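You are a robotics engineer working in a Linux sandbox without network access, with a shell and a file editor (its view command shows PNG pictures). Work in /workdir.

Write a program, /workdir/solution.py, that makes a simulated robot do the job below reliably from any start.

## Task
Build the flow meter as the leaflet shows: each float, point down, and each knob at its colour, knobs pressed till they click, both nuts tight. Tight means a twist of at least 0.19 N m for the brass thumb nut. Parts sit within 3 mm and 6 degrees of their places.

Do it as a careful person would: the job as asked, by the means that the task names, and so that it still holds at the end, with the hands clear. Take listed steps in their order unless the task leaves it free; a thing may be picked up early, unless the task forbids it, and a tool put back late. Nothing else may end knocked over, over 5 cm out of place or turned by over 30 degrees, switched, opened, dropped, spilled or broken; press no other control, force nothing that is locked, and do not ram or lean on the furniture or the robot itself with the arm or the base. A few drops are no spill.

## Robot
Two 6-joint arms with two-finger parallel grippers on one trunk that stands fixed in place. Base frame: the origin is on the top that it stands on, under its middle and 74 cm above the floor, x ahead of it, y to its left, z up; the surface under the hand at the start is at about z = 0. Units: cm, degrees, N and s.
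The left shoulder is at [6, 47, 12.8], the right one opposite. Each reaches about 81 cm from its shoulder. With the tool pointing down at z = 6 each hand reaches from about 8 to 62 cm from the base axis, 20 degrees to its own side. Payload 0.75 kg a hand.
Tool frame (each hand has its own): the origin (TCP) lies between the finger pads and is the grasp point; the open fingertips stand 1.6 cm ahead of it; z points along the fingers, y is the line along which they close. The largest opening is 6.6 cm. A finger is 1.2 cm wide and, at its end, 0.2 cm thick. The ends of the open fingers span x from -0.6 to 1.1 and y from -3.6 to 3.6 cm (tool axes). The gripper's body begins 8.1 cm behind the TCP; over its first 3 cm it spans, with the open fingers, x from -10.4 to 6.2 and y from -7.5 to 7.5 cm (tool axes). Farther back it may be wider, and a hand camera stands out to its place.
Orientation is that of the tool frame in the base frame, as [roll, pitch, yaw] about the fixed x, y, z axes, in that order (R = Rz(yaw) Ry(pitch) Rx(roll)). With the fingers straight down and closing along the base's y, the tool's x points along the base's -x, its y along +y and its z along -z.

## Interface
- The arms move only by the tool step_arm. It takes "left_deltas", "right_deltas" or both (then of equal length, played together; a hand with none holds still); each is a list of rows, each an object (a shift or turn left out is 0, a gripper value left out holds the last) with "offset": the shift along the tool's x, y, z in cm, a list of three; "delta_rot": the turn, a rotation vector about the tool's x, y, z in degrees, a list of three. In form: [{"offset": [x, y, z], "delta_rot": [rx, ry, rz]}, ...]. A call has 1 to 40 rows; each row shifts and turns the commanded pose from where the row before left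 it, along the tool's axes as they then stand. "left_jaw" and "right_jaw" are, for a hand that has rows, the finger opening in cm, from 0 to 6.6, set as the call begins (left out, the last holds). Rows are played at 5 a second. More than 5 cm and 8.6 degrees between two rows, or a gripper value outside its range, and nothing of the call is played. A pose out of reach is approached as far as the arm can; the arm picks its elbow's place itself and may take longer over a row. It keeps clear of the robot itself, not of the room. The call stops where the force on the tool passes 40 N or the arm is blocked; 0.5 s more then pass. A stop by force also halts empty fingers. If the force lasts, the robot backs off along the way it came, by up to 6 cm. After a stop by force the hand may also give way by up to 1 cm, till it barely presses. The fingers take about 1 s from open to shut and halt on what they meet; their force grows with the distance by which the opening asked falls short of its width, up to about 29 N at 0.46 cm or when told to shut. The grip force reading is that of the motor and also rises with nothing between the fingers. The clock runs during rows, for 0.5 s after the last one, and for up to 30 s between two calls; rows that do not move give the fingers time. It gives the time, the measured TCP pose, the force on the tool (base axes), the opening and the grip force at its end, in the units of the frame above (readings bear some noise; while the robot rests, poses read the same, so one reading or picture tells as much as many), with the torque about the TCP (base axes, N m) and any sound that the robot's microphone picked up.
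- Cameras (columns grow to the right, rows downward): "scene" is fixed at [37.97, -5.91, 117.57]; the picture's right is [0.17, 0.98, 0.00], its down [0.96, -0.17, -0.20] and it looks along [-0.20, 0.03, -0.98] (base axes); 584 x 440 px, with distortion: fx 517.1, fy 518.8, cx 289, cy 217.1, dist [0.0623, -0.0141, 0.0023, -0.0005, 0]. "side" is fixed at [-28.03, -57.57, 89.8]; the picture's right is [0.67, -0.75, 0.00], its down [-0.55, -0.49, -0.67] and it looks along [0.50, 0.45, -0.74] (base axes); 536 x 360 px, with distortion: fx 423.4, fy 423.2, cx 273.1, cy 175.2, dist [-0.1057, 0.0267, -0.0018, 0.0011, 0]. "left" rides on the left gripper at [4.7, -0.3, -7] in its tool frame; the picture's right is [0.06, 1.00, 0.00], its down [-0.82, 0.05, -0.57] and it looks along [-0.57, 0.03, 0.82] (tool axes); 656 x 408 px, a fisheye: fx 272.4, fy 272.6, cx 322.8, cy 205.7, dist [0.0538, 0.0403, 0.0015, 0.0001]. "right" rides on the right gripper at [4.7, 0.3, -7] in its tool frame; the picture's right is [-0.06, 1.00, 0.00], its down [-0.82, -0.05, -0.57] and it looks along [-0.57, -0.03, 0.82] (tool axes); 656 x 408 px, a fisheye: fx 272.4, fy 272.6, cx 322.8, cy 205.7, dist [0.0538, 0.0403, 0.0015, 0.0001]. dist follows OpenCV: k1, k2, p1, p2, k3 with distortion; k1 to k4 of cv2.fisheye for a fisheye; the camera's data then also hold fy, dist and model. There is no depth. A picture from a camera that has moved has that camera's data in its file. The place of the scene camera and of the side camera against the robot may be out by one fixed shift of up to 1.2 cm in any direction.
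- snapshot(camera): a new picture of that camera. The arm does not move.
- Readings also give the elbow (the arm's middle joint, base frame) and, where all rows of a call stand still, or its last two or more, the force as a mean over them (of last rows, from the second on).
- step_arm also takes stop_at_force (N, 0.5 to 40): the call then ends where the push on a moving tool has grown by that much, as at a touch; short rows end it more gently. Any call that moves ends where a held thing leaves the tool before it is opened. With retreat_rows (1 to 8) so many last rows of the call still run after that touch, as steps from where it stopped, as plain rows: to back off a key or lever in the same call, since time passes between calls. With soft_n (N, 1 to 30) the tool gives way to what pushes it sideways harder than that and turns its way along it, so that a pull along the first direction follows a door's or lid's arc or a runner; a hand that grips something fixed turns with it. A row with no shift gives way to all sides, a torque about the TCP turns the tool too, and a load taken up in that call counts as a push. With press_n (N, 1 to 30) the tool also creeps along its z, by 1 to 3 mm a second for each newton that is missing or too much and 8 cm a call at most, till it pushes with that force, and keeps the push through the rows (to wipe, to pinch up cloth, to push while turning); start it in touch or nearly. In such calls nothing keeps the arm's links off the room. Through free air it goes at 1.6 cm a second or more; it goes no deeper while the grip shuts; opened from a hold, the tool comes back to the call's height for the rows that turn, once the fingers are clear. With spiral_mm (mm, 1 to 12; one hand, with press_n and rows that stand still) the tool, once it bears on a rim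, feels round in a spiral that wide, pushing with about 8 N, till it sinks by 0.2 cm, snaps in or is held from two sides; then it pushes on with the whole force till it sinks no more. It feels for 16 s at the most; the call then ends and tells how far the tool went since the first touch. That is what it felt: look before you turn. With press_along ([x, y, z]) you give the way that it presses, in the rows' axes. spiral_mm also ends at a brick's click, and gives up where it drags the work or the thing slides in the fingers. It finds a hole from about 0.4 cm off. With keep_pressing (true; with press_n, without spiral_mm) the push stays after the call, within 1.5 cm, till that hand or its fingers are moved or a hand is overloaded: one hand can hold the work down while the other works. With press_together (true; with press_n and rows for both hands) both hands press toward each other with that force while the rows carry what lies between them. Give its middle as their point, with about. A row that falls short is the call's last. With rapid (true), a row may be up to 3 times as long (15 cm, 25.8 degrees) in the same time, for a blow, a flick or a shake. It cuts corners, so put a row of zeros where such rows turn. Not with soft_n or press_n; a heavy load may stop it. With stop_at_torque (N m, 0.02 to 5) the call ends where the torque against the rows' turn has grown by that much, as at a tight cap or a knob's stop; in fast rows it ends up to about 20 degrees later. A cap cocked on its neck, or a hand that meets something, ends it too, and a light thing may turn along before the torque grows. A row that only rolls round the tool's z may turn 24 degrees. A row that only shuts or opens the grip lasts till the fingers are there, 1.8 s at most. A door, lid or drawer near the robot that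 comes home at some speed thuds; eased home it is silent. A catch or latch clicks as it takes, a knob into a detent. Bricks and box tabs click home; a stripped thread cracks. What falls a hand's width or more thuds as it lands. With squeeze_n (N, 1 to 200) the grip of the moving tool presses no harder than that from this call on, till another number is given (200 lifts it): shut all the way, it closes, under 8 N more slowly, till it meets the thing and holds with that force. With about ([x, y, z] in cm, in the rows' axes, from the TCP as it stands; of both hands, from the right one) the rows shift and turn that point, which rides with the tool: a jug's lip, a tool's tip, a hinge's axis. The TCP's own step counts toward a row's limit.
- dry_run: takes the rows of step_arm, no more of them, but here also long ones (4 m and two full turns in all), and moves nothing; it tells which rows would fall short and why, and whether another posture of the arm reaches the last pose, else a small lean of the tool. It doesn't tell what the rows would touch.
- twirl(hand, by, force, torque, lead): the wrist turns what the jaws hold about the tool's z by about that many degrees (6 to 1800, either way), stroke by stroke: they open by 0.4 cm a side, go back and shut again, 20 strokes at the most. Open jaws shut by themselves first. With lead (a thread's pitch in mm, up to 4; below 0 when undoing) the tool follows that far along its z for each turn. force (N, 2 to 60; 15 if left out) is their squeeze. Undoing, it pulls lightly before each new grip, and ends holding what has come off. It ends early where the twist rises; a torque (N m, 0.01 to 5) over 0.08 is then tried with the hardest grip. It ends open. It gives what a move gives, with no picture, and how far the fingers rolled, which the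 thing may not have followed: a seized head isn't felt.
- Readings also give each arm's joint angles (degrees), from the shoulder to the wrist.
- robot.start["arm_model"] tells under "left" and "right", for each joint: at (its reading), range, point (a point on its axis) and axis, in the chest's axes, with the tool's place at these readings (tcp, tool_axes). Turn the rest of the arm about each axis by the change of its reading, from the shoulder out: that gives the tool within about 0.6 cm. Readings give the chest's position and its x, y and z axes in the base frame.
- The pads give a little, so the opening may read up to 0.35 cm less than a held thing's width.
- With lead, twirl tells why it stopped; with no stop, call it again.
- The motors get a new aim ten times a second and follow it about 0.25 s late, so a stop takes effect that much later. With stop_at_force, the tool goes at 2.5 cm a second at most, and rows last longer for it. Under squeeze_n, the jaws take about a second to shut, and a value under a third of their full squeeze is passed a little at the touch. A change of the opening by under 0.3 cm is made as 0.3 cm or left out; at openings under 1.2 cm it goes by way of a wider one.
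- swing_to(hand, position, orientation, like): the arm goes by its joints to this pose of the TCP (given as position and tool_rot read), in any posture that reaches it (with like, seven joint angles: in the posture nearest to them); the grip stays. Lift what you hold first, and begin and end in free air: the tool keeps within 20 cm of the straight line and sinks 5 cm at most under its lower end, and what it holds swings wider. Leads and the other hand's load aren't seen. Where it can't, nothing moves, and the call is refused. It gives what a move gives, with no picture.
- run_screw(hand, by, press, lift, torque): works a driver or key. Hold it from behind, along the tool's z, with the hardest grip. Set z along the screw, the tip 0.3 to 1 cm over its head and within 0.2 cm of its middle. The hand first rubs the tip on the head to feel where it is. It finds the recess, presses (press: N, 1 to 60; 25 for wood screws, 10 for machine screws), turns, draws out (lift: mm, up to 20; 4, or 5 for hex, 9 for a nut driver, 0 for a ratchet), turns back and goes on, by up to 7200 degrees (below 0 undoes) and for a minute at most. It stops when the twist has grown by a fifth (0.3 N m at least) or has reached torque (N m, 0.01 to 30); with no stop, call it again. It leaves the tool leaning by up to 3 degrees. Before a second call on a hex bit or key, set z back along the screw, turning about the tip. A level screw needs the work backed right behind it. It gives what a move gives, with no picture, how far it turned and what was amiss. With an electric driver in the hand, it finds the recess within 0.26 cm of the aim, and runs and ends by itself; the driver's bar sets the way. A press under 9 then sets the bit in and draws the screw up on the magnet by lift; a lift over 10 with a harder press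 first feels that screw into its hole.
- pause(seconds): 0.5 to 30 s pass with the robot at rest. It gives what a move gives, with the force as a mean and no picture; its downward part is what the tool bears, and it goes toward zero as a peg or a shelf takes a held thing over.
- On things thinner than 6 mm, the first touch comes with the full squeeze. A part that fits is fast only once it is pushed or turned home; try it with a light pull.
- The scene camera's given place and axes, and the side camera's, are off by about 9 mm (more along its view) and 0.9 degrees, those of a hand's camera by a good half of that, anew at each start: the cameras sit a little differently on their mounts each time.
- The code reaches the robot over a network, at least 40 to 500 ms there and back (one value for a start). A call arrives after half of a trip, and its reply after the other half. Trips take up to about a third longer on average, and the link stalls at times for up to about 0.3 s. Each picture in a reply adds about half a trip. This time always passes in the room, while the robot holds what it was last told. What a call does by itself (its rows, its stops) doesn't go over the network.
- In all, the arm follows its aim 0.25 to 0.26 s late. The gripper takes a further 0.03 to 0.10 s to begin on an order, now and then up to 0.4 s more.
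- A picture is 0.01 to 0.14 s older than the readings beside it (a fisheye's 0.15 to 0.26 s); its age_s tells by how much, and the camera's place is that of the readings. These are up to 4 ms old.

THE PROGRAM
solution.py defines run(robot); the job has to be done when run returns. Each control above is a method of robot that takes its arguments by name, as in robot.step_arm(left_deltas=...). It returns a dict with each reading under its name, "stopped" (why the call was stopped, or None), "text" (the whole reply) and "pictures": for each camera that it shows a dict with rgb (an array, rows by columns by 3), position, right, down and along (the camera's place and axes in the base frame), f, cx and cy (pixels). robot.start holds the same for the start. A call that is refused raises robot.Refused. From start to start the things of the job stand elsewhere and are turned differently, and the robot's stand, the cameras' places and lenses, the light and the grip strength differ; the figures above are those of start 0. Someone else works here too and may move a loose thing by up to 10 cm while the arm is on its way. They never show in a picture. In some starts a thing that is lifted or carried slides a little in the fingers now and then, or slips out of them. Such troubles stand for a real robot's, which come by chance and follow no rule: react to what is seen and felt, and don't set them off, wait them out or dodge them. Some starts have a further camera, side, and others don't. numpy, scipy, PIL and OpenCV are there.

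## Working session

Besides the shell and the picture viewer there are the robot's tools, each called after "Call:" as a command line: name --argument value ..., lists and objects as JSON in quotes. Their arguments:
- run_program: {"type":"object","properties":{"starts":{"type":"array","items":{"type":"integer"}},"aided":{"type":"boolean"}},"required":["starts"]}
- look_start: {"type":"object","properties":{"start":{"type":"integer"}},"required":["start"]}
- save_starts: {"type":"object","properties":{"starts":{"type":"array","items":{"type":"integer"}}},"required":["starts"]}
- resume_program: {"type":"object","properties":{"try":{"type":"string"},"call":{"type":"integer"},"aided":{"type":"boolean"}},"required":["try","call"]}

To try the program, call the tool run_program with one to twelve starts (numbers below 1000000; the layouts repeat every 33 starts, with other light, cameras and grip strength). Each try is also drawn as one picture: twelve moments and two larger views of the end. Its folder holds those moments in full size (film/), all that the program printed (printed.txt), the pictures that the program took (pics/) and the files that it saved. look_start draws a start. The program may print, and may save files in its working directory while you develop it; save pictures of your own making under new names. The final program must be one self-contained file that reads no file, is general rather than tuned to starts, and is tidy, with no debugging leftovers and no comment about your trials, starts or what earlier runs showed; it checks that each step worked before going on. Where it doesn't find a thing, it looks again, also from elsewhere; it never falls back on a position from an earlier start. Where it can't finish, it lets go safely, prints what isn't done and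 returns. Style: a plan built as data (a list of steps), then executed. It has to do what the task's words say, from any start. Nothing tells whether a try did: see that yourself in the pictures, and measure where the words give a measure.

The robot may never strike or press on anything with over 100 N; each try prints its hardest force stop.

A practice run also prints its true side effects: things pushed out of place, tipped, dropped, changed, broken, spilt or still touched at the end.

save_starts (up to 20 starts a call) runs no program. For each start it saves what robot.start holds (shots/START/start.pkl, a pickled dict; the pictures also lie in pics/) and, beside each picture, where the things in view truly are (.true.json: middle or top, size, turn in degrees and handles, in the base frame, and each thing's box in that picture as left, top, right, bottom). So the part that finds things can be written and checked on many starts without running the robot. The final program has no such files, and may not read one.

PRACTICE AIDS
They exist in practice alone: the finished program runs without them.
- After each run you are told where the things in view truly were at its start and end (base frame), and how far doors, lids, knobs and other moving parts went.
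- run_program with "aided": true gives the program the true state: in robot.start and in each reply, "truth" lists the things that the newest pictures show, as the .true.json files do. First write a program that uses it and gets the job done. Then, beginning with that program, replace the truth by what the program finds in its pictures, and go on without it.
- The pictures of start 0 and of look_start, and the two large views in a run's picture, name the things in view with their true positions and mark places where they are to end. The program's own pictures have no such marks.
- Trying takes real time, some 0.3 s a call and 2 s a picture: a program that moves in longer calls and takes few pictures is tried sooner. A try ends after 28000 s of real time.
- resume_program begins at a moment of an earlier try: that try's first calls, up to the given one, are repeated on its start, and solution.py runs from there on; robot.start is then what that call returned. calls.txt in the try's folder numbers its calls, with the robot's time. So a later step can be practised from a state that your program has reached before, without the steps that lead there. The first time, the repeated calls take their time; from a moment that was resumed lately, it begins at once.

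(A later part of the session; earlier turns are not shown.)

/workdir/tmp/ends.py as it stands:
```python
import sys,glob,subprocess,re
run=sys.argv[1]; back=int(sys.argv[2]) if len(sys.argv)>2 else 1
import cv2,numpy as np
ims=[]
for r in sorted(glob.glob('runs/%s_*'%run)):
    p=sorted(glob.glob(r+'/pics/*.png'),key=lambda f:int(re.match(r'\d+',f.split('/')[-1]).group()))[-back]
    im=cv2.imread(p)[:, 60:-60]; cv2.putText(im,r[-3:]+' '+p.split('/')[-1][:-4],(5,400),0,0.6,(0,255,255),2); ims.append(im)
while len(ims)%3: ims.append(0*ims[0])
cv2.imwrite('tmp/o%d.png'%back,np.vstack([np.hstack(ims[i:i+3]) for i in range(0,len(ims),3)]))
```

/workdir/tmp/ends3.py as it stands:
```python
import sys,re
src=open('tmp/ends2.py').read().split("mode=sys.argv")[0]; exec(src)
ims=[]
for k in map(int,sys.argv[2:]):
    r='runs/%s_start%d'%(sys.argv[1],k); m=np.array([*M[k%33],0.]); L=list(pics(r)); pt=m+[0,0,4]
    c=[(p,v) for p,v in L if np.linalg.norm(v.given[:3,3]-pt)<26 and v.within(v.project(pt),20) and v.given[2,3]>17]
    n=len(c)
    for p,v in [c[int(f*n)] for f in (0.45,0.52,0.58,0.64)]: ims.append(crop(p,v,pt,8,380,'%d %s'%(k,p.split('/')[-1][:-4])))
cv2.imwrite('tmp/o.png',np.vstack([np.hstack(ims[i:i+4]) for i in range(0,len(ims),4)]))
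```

Call:
run_program --starts '[412,413,414,415,416,417,418,419,420,421,422,423]'

```text
start 412: the program ran to its end; ended at 1848 s after 938 calls; force stops 0; side effects: none; picture: runs/047_start412/film.png
truly, at the start (base frame, cm): flow tube middle [36.4, 37.2, 5.1], turned -111.0 degrees; red float middle [28.5, 40.3, 1.1], turned -171.0 degrees; outlet stopper middle [38.7, -17.0, 2.3], turned 30.0 degrees; flow tube middle [34.4, 32.1, 5.1], turned -111.0 degrees; yellow float middle [36.1, 27.4, 1.1], turned 23.0 degrees; outlet stopper middle [8.6, -3.8, 2.3], turned 10.0 degrees; flow tube middle [32.4, 27.0, 5.1], turned -111.0 degrees; blue float middle [21.2, 50.5, 1.1], turned 66.0 degrees; outlet stopper middle [39.1, 9.4, 2.3], turned 125.0 degrees; spacer sleeve middle [30.0, -8.2, 4.9], turned -90.0 degrees; spacer sleeve middle [30.0, -25.8, 4.9], turned -90.0 degrees; backing plate middle [33.8, -17.0, 5.3], turned -90.0 degrees; head bar middle [13.4, -12.3, 0.8], turned 172.0 degrees; red valve knob middle [16.8, 14.1, 0.9], turned 82.0 degrees; yellow valve knob middle [18.4, 43.3, 0.9], turned -93.0 degrees; blue valve knob middle [10.0, 34.3, 0.9], turned -23.0 degrees
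truly, at the end (base frame, cm): flow tube middle [27.0, 10.0, 6.5], turned -149.0 degrees; red float middle [27.1, 14.6, 3.1], turned 157.0 degrees; outlet stopper middle [27.0, 5.4, 12.4], turned -31.0 degrees; flow tube middle [27.0, 5.4, 6.5], turned -150.0 degrees; yellow float middle [26.9, 10.0, 3.1], turned -15.0 degrees; outlet stopper middle [27.0, 10.0, 12.4], turned 10.0 degrees; flow tube middle [27.0, 14.6, 6.5], turned -136.0 degrees; blue float middle [27.0, 5.5, 3.1], turned 7.0 degrees; outlet stopper middle [27.0, 14.6, 12.4], turned 109.0 degrees; spacer sleeve middle [27.0, 18.6, 7.7], turned -83.0 degrees; backing plate middle [28.8, 10.0, 7.1], turned -90.0 degrees; head bar middle [27.0, 10.0, 12.7], turned 90.0 degrees; red valve knob middle [22.8, 14.6, 3.8], turned 157.0 degrees; yellow valve knob middle [22.8, 10.0, 3.8], turned 149.0 degrees; blue valve knob middle [22.8, 5.4, 3.8], turned -87.0 degrees; brass thumb nut middle [27.0, 1.4, 14.2], turned 20.0 degrees

start 413: the program ran to its end; ended at 1801 s after 1092 calls; force stops 0; side effects: none; picture: runs/047_start413/film.png
truly, at the start (base frame, cm): flow tube middle [35.8, 31.5, 5.1], turned -90.0 degrees; red float middle [30.0, 26.0, 2.6], turned -90.0 degrees; outlet stopper middle [40.0, -0.8, 2.3], turned 34.0 degrees; flow tube middle [35.8, 26.0, 5.1], turned -90.0 degrees; yellow float middle [33.8, 15.5, 1.1], turned 90.0 degrees; outlet stopper middle [43.4, -36.2, 2.3], turned 18.0 degrees; flow tube middle [35.8, 20.5, 5.1], turned -90.0 degrees; blue float middle [40.7, 30.7, 1.1], turned 167.0 degrees; outlet stopper middle [43.0, -16.5, 2.3], turned -59.0 degrees; spacer sleeve middle [33.2, -16.7, 4.9], turned -88.0 degrees; spacer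 sleeve middle [33.9, -34.3, 4.9], turned -88.0 degrees; backing plate middle [37.3, -25.3, 5.3], turned -88.0 degrees; head bar middle [17.9, -13.1, 0.8], turned 62.0 degrees; red valve knob middle [20.9, 10.7, 0.9], turned -102.0 degrees; yellow valve knob middle [25.0, 31.9, 0.9], turned 151.0 degrees; blue valve knob middle [22.1, 18.9, 0.9], turned -77.0 degrees
truly, at the end (base frame, cm): flow tube middle [32.0, 4.6, 6.5], turned -119.0 degrees; red float middle [32.0, 4.6, 3.1], turned -94.0 degrees; outlet stopper middle [32.0, -4.6, 12.4], turned 65.0 degrees; flow tube middle [32.0, -4.6, 6.5], turned -120.0 degrees; yellow float middle [32.0, 0.0, 3.1], turned 75.0 degrees; outlet stopper middle [31.9, 4.6, 12.4], turned 64.0 degrees; flow tube middle [32.0, 0.0, 6.5], turned -105.0 degrees; blue float middle [32.1, -4.6, 3.1], turned 105.0 degrees; outlet stopper middle [32.0, 0.1, 12.4], turned -59.0 degrees; spacer sleeve middle [32.0, 8.6, 7.7], turned -101.0 degrees; spacer sleeve middle [32.0, -8.6, 7.7], turned -51.0 degrees; backing plate middle [33.8, 0.0, 7.1], turned -90.0 degrees; head bar middle [32.0, 0.0, 12.7], turned 90.0 degrees; red valve knob middle [27.8, 4.6, 3.8], turned -162.0 degrees; yellow valve knob middle [27.8, 0.0, 3.8], turned 94.0 degrees; blue valve knob middle [27.8, -4.6, 3.8], turned -30.0 degrees
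yellow knob: the yellow knob is not where it was
sleeve: the grip missed the sleeve
sleeve: the sleeve is not where it was

start 414: the program ran to its end; ended at 1644 s after 915 calls; force stops 0; side effects: none; picture: runs/047_start414/film.png
truly, at the start (base frame, cm): flow tube middle [43.6, 41.9, 5.1], turned -110.0 degrees; red float middle [25.4, 35.2, 1.1], turned -25.0 degrees; outlet stopper middle [29.5, -4.0, 2.3], turned 88.0 degrees; flow tube middle [41.7, 36.7, 5.1], turned -110.0 degrees; yellow float middle [25.8, 30.1, 1.1], turned 119.0 degrees; outlet stopper middle [28.5, -39.1, 2.3], turned 172.0 degrees; flow tube middle [39.9, 31.5, 5.1], turned -110.0 degrees; blue float middle [37.4, 47.5, 1.1], turned 31.0 degrees; outlet stopper middle [45.2, -10.1, 2.3], turned 33.0 degrees; spacer sleeve middle [36.0, -10.0, 4.9], turned -96.0 degrees; spacer sleeve middle [34.1, -27.5, 4.9], turned -96.0 degrees; backing plate middle [38.8, -19.1, 5.3], turned -96.0 degrees; head bar middle [16.9, -20.4, 0.8], turned 41.0 degrees; red valve knob middle [19.2, 18.7, 0.9], turned -36.0 degrees; yellow valve knob middle [21.6, 49.7, 0.9], turned -174.0 degrees; blue valve knob middle [23.3, 25.3, 0.9], turned 100.0 degrees
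truly, at the end (base frame, cm): flow tube middle [32.0, 10.0, 6.5], turned -164.0 degrees; red float middle [32.1, 14.6, 3.1], turned 13.0 degrees; outlet stopper middle [32.0, 14.6, 12.4], turned 88.0 degrees; flow tube middle [32.0, 14.6, 6.5], turned -150.0 degrees; yellow float middle [32.0, 10.0, 3.1], turned 77.0 degrees; outlet stopper middle [32.0, 10.0, 12.4], turned -127.0 degrees; flow tube middle [32.0, 5.4, 6.5], turned -151.0 degrees; blue float middle [32.1, 5.4, 3.1], turned 97.0 degrees; outlet stopper middle [32.0, 5.4, 12.4], turned -26.0 degrees; spacer sleeve middle [32.0, 18.6, 7.7], turned -68.0 degrees; spacer sleeve middle [32.0, 1.4, 7.7], turned -76.0 degrees; backing plate middle [33.8, 10.0, 7.1], turned -90.0 degrees; head bar middle [32.0, 10.0, 12.7], turned 90.0 degrees; red valve knob middle [27.8, 14.6, 3.8], turned 40.0 degrees; yellow valve knob middle [27.8, 10.0, 3.8], turned 141.0 degrees; blue valve knob middle [27.8, 5.4, 3.8], turned 146.0 degrees

start 415: the program ran to its end; ended at 1707 s after 907 calls; force stops 0; side effects: none; picture: runs/047_start415/film.png
truly, at the start (base frame, cm): flow tube middle [37.9, 44.0, 5.1], turned -95.0 degrees; red float middle [40.2, 34.7, 1.1], turned -133.0 degrees; outlet stopper middle [2.5, -17.0, 2.3], turned 106.0 degrees; flow tube middle [37.4, 38.5, 5.1], turned -95.0 degrees; yellow float middle [39.2, 22.9, 1.1], turned -73.0 degrees; outlet stopper middle [15.6, -8.1, 2.3], turned -88.0 degrees; flow tube middle [36.9, 33.1, 5.1], turned -95.0 degrees; blue float middle [32.1, 44.5, 2.6], turned -95.0 degrees; outlet stopper middle [41.7, -0.7, 1.1], turned 140.0 degrees; spacer sleeve middle [34.5, -7.1, 4.9], turned -76.0 degrees; spacer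 sleeve middle [38.7, -24.2, 4.9], turned -76.0 degrees; backing plate middle [40.3, -14.7, 5.3], turned -76.0 degrees; head bar middle [3.1, -21.8, 0.8], turned 46.0 degrees; red valve knob middle [32.4, 26.8, 0.9], turned 175.0 degrees; yellow valve knob middle [18.5, 42.8, 0.9], turned -118.0 degrees; blue valve knob middle [18.5, 18.4, 0.9], turned 52.0 degrees
truly, at the end (base frame, cm): flow tube middle [32.0, 14.6, 6.5], turned -150.0 degrees; red float middle [31.9, 14.6, 3.1], turned 8.0 degrees; outlet stopper middle [32.0, 10.0, 12.4], turned 32.0 degrees; flow tube middle [32.0, 5.5, 6.5], turned -135.0 degrees; yellow float middle [32.0, 10.1, 3.1], turned -73.0 degrees; outlet stopper middle [32.0, 14.6, 12.4], turned -57.0 degrees; flow tube middle [32.0, 10.0, 6.5], turned -138.0 degrees; blue float middle [32.0, 5.4, 3.1], turned -108.0 degrees; outlet stopper middle [32.0, 5.4, 12.4], turned -19.0 degrees; spacer sleeve middle [32.0, 18.6, 7.7], turned -67.0 degrees; spacer sleeve middle [32.0, 1.4, 7.7], turned -54.0 degrees; backing plate middle [33.8, 10.1, 7.1], turned -90.0 degrees; head bar middle [32.0, 10.0, 12.7], turned 90.0 degrees; red valve knob middle [27.8, 14.6, 3.8], turned -155.0 degrees; yellow valve knob middle [27.8, 10.0, 3.8], turned 124.0 degrees; blue valve knob middle [27.8, 5.4, 3.8], turned 97.0 degrees

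start 416: the program ran to its end; ended at 1384 s after 882 calls; force stops 0; side effects: none; picture: runs/047_start416/film.png
truly, at the start (base frame, cm): flow tube middle [25.8, 36.5, 5.1], turned -90.0 degrees; red float middle [20.0, 31.0, 2.6], turned -90.0 degrees; outlet stopper middle [19.6, 17.6, 2.3], turned 139.0 degrees; flow tube middle [25.8, 31.0, 5.1], turned -90.0 degrees; yellow float middle [15.8, 24.0, 1.1], turned -31.0 degrees; outlet stopper middle [35.5, 9.4, 2.3], turned 85.0 degrees; flow tube middle [25.8, 25.5, 5.1], turned -90.0 degrees; blue float middle [29.6, 36.8, 1.1], turned -135.0 degrees; outlet stopper middle [9.3, 2.1, 2.3], turned -118.0 degrees; spacer sleeve middle [24.6, -12.1, 4.9], turned -74.0 degrees; spacer sleeve middle [29.5, -29.0, 4.9], turned -74.0 degrees; backing plate middle [30.7, -19.5, 5.3], turned -74.0 degrees; head bar middle [-0.2, -26.3, 0.8], turned 40.0 degrees; red valve knob middle [13.7, 16.2, 0.9], turned 146.0 degrees; yellow valve knob middle [4.7, 24.4, 0.9], turned -76.0 degrees; blue valve knob middle [9.3, 17.5, 0.9], turned 175.0 degrees
truly, at the end (base frame, cm): flow tube middle [22.0, 9.6, 6.5], turned -135.0 degrees; red float middle [22.0, 9.6, 3.1], turned -88.0 degrees; outlet stopper middle [22.0, 0.4, 12.4], turned 4.0 degrees; flow tube middle [22.0, 0.4, 6.5], turned -120.0 degrees; yellow float middle [21.9, 5.0, 3.1], turned -53.0 degrees; outlet stopper middle [22.0, 9.6, 12.4], turned 55.0 degrees; flow tube middle [22.0, 5.0, 6.5], turned -120.0 degrees; blue float middle [22.0, 0.4, 3.1], turned 166.0 degrees; outlet stopper middle [22.0, 5.0, 12.4], turned -164.0 degrees; spacer sleeve middle [22.0, 13.6, 7.7], turned -15.0 degrees; spacer sleeve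 middle [22.0, -3.6, 7.7], turned -36.0 degrees; backing plate middle [23.8, 5.1, 7.1], turned -90.0 degrees; head bar middle [22.0, 5.1, 12.7], turned 90.0 degrees; red valve knob middle [17.8, 9.6, 3.8], turned -49.0 degrees; yellow valve knob middle [17.8, 5.0, 3.8], turned 0.0 degrees; blue valve knob middle [17.8, 0.4, 3.8], turned -113.0 degrees

start 417: the program ran to its end; ended at 1825 s after 1144 calls; force stops 0; side effects: none; picture: runs/047_start417/film.png
truly, at the start (base frame, cm): flow tube middle [40.8, 43.9, 5.1], turned -96.0 degrees; red float middle [34.4, 39.0, 2.6], turned -96.0 degrees; outlet stopper middle [44.5, -7.2, 2.3], turned 49.0 degrees; flow tube middle [40.2, 38.4, 5.1], turned -96.0 degrees; yellow float middle [33.8, 33.6, 2.6], turned -96.0 degrees; outlet stopper middle [22.6, -40.8, 2.3], turned -22.0 degrees; flow tube middle [39.6, 32.9, 5.1], turned -96.0 degrees; blue float middle [30.1, 50.4, 1.1], turned 91.0 degrees; outlet stopper middle [15.6, -32.8, 2.3], turned -109.0 degrees; spacer sleeve middle [33.5, -12.1, 4.9], turned -93.0 degrees; spacer sleeve middle [32.5, -29.7, 4.9], turned -93.0 degrees; backing plate middle [36.8, -21.1, 5.3], turned -93.0 degrees; head bar middle [22.6, -18.0, 0.8], turned -95.0 degrees; red valve knob middle [15.4, 20.3, 0.9], turned 24.0 degrees; yellow valve knob middle [16.9, 38.6, 0.9], turned -26.0 degrees; blue valve knob middle [26.3, 31.8, 0.9], turned -75.0 degrees
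truly, at the end (base frame, cm): flow tube middle [32.0, 10.0, 6.5], turned -151.0 degrees; red float middle [32.0, 14.6, 3.1], turned -120.0 degrees; outlet stopper middle [32.0, 14.6, 12.4], turned 34.0 degrees; flow tube middle [32.0, 5.4, 6.5], turned -150.0 degrees; yellow float middle [32.0, 10.1, 3.1], turned -150.0 degrees; outlet stopper middle [32.0, 10.0, 12.4], turned 115.0 degrees; flow tube middle [32.0, 14.6, 6.5], turned -121.0 degrees; blue float middle [32.1, 5.5, 3.1], turned 51.0 degrees; outlet stopper middle [32.0, 5.4, 12.4], turned 131.0 degrees; spacer sleeve middle [32.0, 18.6, 7.7], turned -67.0 degrees; spacer sleeve middle [32.0, 1.4, 7.7], turned -53.0 degrees; backing plate middle [33.8, 10.0, 7.1], turned -90.0 degrees; head bar middle [32.0, 10.0, 12.7], turned -90.0 degrees; red valve knob middle [27.8, 14.6, 3.8], turned 101.0 degrees; yellow valve knob middle [27.8, 10.0, 3.8], turned -25.0 degrees; blue valve knob middle [27.8, 5.4, 3.8], turned 93.0 degrees
blue knob: the blue knob is not where it was
yellow float: the yellow float is the other way round
yellow float: the yellow float is not where it was

start 418: the program ran to its end; ended at 1516 s after 937 calls; force stops 0; side effects: none; picture: runs/047_start418/film.png
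truly, at the start (base frame, cm): flow tube middle [36.9, 32.6, 5.1], turned -89.0 degrees; red float middle [41.8, 25.3, 1.1], turned 127.0 degrees; outlet stopper middle [27.7, -35.9, 2.3], turned 0.0 degrees; flow tube middle [37.0, 27.1, 5.1], turned -89.0 degrees; yellow float middle [33.9, 13.6, 1.1], turned -92.0 degrees; outlet stopper middle [17.1, -23.6, 2.3], turned 7.0 degrees; flow tube middle [37.0, 21.6, 5.1], turned -89.0 degrees; blue float middle [31.1, 32.6, 2.6], turned -89.0 degrees; outlet stopper middle [15.5, -36.5, 2.3], turned -178.0 degrees; spacer sleeve middle [37.0, -16.5, 4.9], turned -86.0 degrees; spacer sleeve middle [38.2, -34.1, 4.9], turned -86.0 degrees; backing plate middle [41.4, -25.1, 5.3], turned -86.0 degrees; head bar middle [25.2, -22.5, 0.8], turned -90.0 degrees; red valve knob middle [22.8, 11.8, 0.9], turned -45.0 degrees; yellow valve knob middle [16.3, 26.3, 0.9], turned 143.0 degrees; blue valve knob middle [20.9, 23.8, 0.9], turned 94.0 degrees
truly, at the end (base frame, cm): flow tube middle [32.0, 0.0, 6.5], turned -120.0 degrees; outlet stopper middle [32.0, 0.0, 12.4], turned 30.0 degrees; flow tube middle [32.0, 4.6, 6.5], turned -120.0 degrees; outlet stopper middle [32.0, 4.6, 12.4], turned 6.0 degrees; flow tube middle [32.0, -4.6, 6.5], turned -105.0 degrees; blue float middle [32.1, -4.5, 3.1], turned -128.0 degrees; outlet stopper middle [32.0, -4.6, 12.4], turned -133.0 degrees; spacer sleeve middle [32.0, -8.6, 7.7], turned -77.0 degrees; spacer sleeve middle [32.0, 8.6, 7.7], turned -54.0 degrees; backing plate middle [33.8, 0.0, 7.1], turned -90.0 degrees; head bar middle [32.0, 0.0, 12.7], turned -90.0 degrees; red valve knob middle [27.8, 4.6, 3.8], turned -109.0 degrees; yellow valve knob middle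 [27.8, 0.0, 3.8], turned 173.0 degrees; blue valve knob middle [27.8, -4.6, 3.8], turned 139.0 degrees; brass thumb nut middle [32.0, -8.6, 14.2], turned -155.0 degrees; brass thumb nut middle [32.0, 8.6, 14.2], turned 80.0 degrees

start 419: the program ran to its end; ended at 1634 s after 933 calls; force stops 0; side effects: none; picture: runs/047_start419/film.png
truly, at the start (base frame, cm): flow tube middle [39.8, 22.2, 5.1], turned -97.0 degrees; red float middle [24.1, 14.2, 1.1], turned 57.0 degrees; outlet stopper middle [46.5, -34.5, 2.3], turned 7.0 degrees; flow tube middle [39.1, 16.8, 5.1], turned -97.0 degrees; yellow float middle [24.6, 10.2, 1.1], turned -67.0 degrees; outlet stopper middle [40.2, -55.0, 2.3], turned 75.0 degrees; flow tube middle [38.4, 11.3, 5.1], turned -97.0 degrees; blue float middle [26.4, 27.0, 1.1], turned 91.0 degrees; outlet stopper middle [42.6, -40.1, 2.3], turned -29.0 degrees; spacer sleeve middle [34.0, -28.3, 4.9], turned -89.0 degrees; spacer sleeve middle [34.3, -45.9, 4.9], turned -89.0 degrees; backing plate middle [37.9, -37.0, 5.3], turned -89.0 degrees; head bar middle [9.1, -20.6, 0.8], turned 116.0 degrees; red valve knob middle [7.5, 2.7, 0.9], turned 55.0 degrees; yellow valve knob middle [31.8, 29.4, 0.9], turned 156.0 degrees; blue valve knob middle [18.8, 9.5, 0.9], turned 138.0 degrees
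truly, at the end (base frame, cm): flow tube middle [32.0, -5.4, 6.5], turned -117.0 degrees; red float middle [32.0, -5.4, 3.1], turned 94.0 degrees; outlet stopper middle [32.0, -10.0, 12.4], turned 51.0 degrees; flow tube middle [32.0, -14.6, 6.5], turned -135.0 degrees; yellow float middle [32.0, -10.1, 3.1], turned -40.0 degrees; outlet stopper middle [32.0, -5.4, 12.4], turned 149.0 degrees; flow tube middle [32.0, -10.0, 6.5], turned -106.0 degrees; blue float middle [32.0, -14.6, 3.1], turned 61.0 degrees; spacer sleeve middle [32.0, -18.6, 7.7], turned -67.0 degrees; spacer sleeve middle [32.0, -1.4, 7.7], turned -33.0 degrees; backing plate middle [33.8, -10.0, 7.1], turned -90.0 degrees; head bar middle [32.0, -10.0, 12.7], turned 90.0 degrees; red valve knob middle [27.8, -5.4, 3.8], turned 160.0 degrees; yellow valve knob middle [27.8, -10.0, 3.8], turned 159.0 degrees; blue valve knob middle [27.8, -14.6, 3.8], turned 63.0 degrees; brass thumb nut middle [32.0, -18.6, 14.2], turned -42.0 degrees
tube: the tube does not come to rest on its seat

start 420: the program ran to its end; ended at 1358 s after 904 calls; force stops 0; side effects: none; picture: runs/047_start420/film.png
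truly, at the start (base frame, cm): flow tube middle [35.8, 41.5, 5.1], turned -90.0 degrees; red float middle [39.4, 37.1, 1.1], turned -177.0 degrees; outlet stopper middle [15.0, 5.8, 2.3], turned 80.0 degrees; flow tube middle [35.8, 36.0, 5.1], turned -90.0 degrees; yellow float middle [39.4, 33.9, 1.1], turned 172.0 degrees; outlet stopper middle [47.2, -16.1, 2.3], turned 124.0 degrees; flow tube middle [35.8, 30.5, 5.1], turned -90.0 degrees; blue float middle [40.2, 44.7, 1.1], turned -137.0 degrees; outlet stopper middle [8.6, -6.6, 2.3], turned 165.0 degrees; spacer sleeve middle [35.3, -7.1, 4.9], turned -88.0 degrees; spacer sleeve middle [36.0, -24.7, 4.9], turned -88.0 degrees; backing plate middle [39.5, -15.7, 5.3], turned -88.0 degrees; head bar middle [14.3, -13.6, 0.8], turned -138.0 degrees; red valve knob middle [40.8, 19.6, 0.9], turned 144.0 degrees; yellow valve knob middle [23.6, 41.2, 0.9], turned -84.0 degrees; blue valve knob middle [21.1, 31.1, 0.9], turned -64.0 degrees
truly, at the end (base frame, cm): flow tube middle [32.0, 10.0, 6.5], turned -135.0 degrees; outlet stopper middle [32.0, 14.6, 12.4], turned 110.0 degrees; flow tube middle [32.0, 5.4, 6.5], turned -136.0 degrees; outlet stopper middle [32.0, 5.4, 12.4], turned 139.0 degrees; flow tube middle [32.0, 14.6, 6.5], turned -120.0 degrees; outlet stopper middle [32.0, 10.0, 12.4], turned 180.0 degrees; spacer sleeve middle [32.0, 18.6, 7.7], turned -90.0 degrees; spacer sleeve middle [32.0, 1.4, 7.7], turned -52.0 degrees; backing plate middle [33.8, 10.1, 7.1], turned -90.0 degrees; head bar middle [32.0, 10.0, 12.7], turned -90.0 degrees; red valve knob middle [27.8, 14.6, 3.8], turned -170.0 degrees; yellow valve knob middle [27.8, 10.0, 3.8], turned -101.0 degrees; blue valve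 knob middle [27.8, 5.4, 3.8], turned -33.0 degrees; brass thumb nut middle [32.0, 1.4, 14.2], turned -140.0 degrees; brass thumb nut middle [32.0, 18.6, 14.2], turned -107.0 degrees; flow tube holder middle [32.7, 36.1, 1.1], turned -90.0 degrees

start 421: the program ran to its end; ended at 1548 s after 903 calls; force stops 0; side effects: none; picture: runs/047_start421/film.png
truly, at the start (base frame, cm): flow tube middle [37.6, 45.2, 5.1], turned -81.0 degrees; red float middle [30.1, 37.5, 1.1], turned 105.0 degrees; outlet stopper middle [46.5, -19.5, 2.3], turned 145.0 degrees; flow tube middle [38.5, 39.8, 5.1], turned -81.0 degrees; yellow float middle [26.4, 31.2, 1.1], turned 139.0 degrees; outlet stopper middle [27.6, -22.5, 2.3], turned -109.0 degrees; flow tube middle [39.3, 34.4, 5.1], turned -81.0 degrees; blue float middle [28.5, 46.0, 1.1], turned -59.0 degrees; outlet stopper middle [14.7, -32.9, 2.3], turned 62.0 degrees; spacer sleeve middle [37.5, -8.4, 4.9], turned -90.0 degrees; spacer sleeve middle [37.3, -26.0, 4.9], turned -90.0 degrees; backing plate middle [41.2, -17.2, 5.3], turned -90.0 degrees; head bar middle [14.1, -13.5, 0.8], turned -152.0 degrees; red valve knob middle [13.8, 24.5, 0.9], turned -91.0 degrees; yellow valve knob middle [17.9, 52.5, 0.9], turned 37.0 degrees; blue valve knob middle [2.0, 26.8, 0.9], turned -83.0 degrees
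truly, at the end (base frame, cm): flow tube middle [32.0, 10.0, 6.5], turned -135.0 degrees; red float middle [32.0, 14.6, 3.1], turned 32.0 degrees; outlet stopper middle [32.0, 10.0, 12.4], turned 86.0 degrees; flow tube middle [32.0, 5.4, 6.5], turned -135.0 degrees; yellow float middle [32.0, 10.0, 3.1], turned 130.0 degrees; outlet stopper middle [32.0, 14.6, 12.4], turned -48.0 degrees; flow tube middle [32.0, 14.6, 6.5], turned -104.0 degrees; outlet stopper middle [32.0, 5.4, 12.4], turned 167.0 degrees; spacer sleeve middle [32.0, 18.6, 7.7], turned -70.0 degrees; spacer sleeve middle [32.0, 1.4, 7.7], turned -52.0 degrees; backing plate middle [33.8, 10.1, 7.1], turned -90.0 degrees; head bar middle [32.0, 10.0, 12.7], turned -90.0 degrees; red valve knob middle [27.8, 14.6, 3.8], turned -14.0 degrees; yellow valve knob middle [27.8, 10.0, 3.8], turned -129.0 degrees; blue valve knob middle [27.8, 5.4, 3.8], turned 8.0 degrees; brass thumb nut middle [32.0, 1.4, 14.2], turned 49.0 degrees
stopper: something is in the right hand's way

start 422: the program ran to its end; ended at 1738 s after 968 calls; force stops 0; side effects: none; picture: runs/047_start422/film.png
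truly, at the start (base frame, cm): flow tube middle [33.8, 40.6, 5.1], turned -82.0 degrees; red float middle [28.8, 34.4, 2.6], turned -82.0 degrees; outlet stopper middle [23.0, -35.8, 2.3], turned 155.0 degrees; flow tube middle [34.6, 35.1, 5.1], turned -82.0 degrees; yellow float middle [24.3, 17.5, 1.1], turned 163.0 degrees; outlet stopper middle [44.3, -31.8, 2.3], turned 65.0 degrees; flow tube middle [35.3, 29.7, 5.1], turned -82.0 degrees; blue float middle [28.1, 39.8, 2.6], turned -82.0 degrees; outlet stopper middle [32.2, -36.0, 2.3], turned 34.0 degrees; spacer sleeve middle [31.6, -10.1, 4.9], turned -84.0 degrees; spacer sleeve middle [33.3, -27.6, 4.9], turned -84.0 degrees; backing plate middle [36.2, -18.5, 5.3], turned -84.0 degrees; head bar middle [14.9, -20.8, 0.8], turned -83.0 degrees; red valve knob middle [11.5, 25.7, 0.9], turned 146.0 degrees; yellow valve knob middle [21.5, 28.8, 0.9], turned -123.0 degrees; blue valve knob middle [6.5, 28.7, 0.9], turned -165.0 degrees
truly, at the end (base frame, cm): flow tube middle [32.0, 5.0, 6.5], turned -135.0 degrees; red float middle [32.0, 9.7, 3.1], turned -74.0 degrees; outlet stopper middle [32.0, 5.0, 12.4], turned -176.0 degrees; flow tube middle [32.0, 9.6, 6.5], turned -119.0 degrees; yellow float middle [32.0, 5.0, 3.1], turned -179.0 degrees; outlet stopper middle [32.0, 9.6, 12.4], turned 94.0 degrees; flow tube middle [32.0, 0.4, 6.5], turned -106.0 degrees; blue float middle [32.0, 0.5, 3.1], turned -92.0 degrees; outlet stopper middle [32.0, 0.4, 12.4], turned 75.0 degrees; spacer sleeve middle [32.0, 13.6, 7.7], turned -70.0 degrees; spacer sleeve middle [32.0, -3.6, 7.7], turned -54.0 degrees; backing plate middle [33.8, 5.1, 7.1], turned -90.0 degrees; head bar middle [32.0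, 5.0, 12.7], turned -90.0 degrees; red valve knob middle [27.8, 9.6, 3.8], turned -139.0 degrees; yellow valve knob middle [27.8, 5.0, 3.8], turned -108.0 degrees; blue valve knob middle [27.8, 0.4, 3.8], turned -91.0 degrees

start 423: the program ran to its end; ended at 1599 s after 1005 calls; force stops 0; side effects: none; picture: runs/047_start423/film.png
truly, at the start (base frame, cm): flow tube middle [29.8, 32.8, 5.1], turned -89.0 degrees; red float middle [35.6, 23.8, 1.1], turned 143.0 degrees; outlet stopper middle [41.2, -29.3, 2.3], turned 98.0 degrees; flow tube middle [29.8, 27.3, 5.1], turned -89.0 degrees; yellow float middle [22.6, 15.0, 1.1], turned -139.0 degrees; outlet stopper middle [24.6, -14.0, 2.3], turned 74.0 degrees; flow tube middle [29.9, 21.8, 5.1], turned -89.0 degrees; blue float middle [24.0, 36.2, 1.1], turned 0.0 degrees; outlet stopper middle [39.9, -13.3, 2.3], turned 155.0 degrees; spacer sleeve middle [28.4, -20.5, 4.9], turned -83.0 degrees; spacer sleeve middle [30.5, -38.0, 4.9], turned -83.0 degrees; backing plate middle [33.3, -28.8, 5.3], turned -83.0 degrees; head bar middle [15.4, -12.3, 0.8], turned 89.0 degrees; red valve knob middle [16.3, 10.6, 0.9], turned -56.0 degrees; yellow valve knob middle [8.4, 28.6, 0.9], turned 31.0 degrees; blue valve knob middle [19.2, 30.5, 0.9], turned -85.0 degrees
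truly, at the end (base frame, cm): flow tube middle [27.0, 4.6, 6.5], turned -119.0 degrees; red float middle [27.0, 4.6, 3.1], turned 165.0 degrees; outlet stopper middle [27.0, 0.0, 12.4], turned 128.0 degrees; flow tube middle [27.0, -4.6, 6.5], turned -120.0 degrees; yellow float middle [26.9, 0.1, 3.1], turned -109.0 degrees; outlet stopper middle [27.0, -4.6, 12.4], turned -150.0 degrees; flow tube middle [27.0, 0.0, 6.5], turned -105.0 degrees; blue float middle [27.0, -4.5, 3.1], turned 15.0 degrees; outlet stopper middle [27.0, 4.6, 12.4], turned -175.0 degrees; spacer sleeve middle [27.0, -8.6, 7.7], turned -76.0 degrees; spacer sleeve middle [27.0, 8.6, 7.7], turned -38.0 degrees; backing plate middle [28.8, 0.0, 7.1], turned -90.0 degrees; head bar middle [27.0, 0.0, 12.7], turned 90.0 degrees; red valve knob middle [22.8, 4.6, 3.8], turned -18.0 degrees; yellow valve knob middle [22.8, 0.0, 3.8], turned 75.0 degrees; blue valve knob middle [22.8, -4.6, 3.8], turned -56.0 degrees
red knob: the red knob is not where it was
```

```bash
cd /workdir && cmp solution.py tmp/final_v2.py && echo same && python3 tmp/ends2.py 047 nuts; python3 tmp/ends3.py 047 418 419 420 421; python3 tmp/ends.py 047 1; ls -la tmp/o*.png
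```

```text
same
-rw-r--r-- 1 agent agent 2922181 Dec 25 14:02 tmp/o.png
-rw-r--r-- 1 agent agent 3723865 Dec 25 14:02 tmp/o1.png
-rw-r--r-- 1 agent agent 3536189 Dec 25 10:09 tmp/o2.png
-rw-r--r-- 1 agent agent 2029569 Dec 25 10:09 tmp/o_front.png
-rw-r--r-- 1 agent agent 1343223 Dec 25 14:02 tmp/o_nuts.png
```

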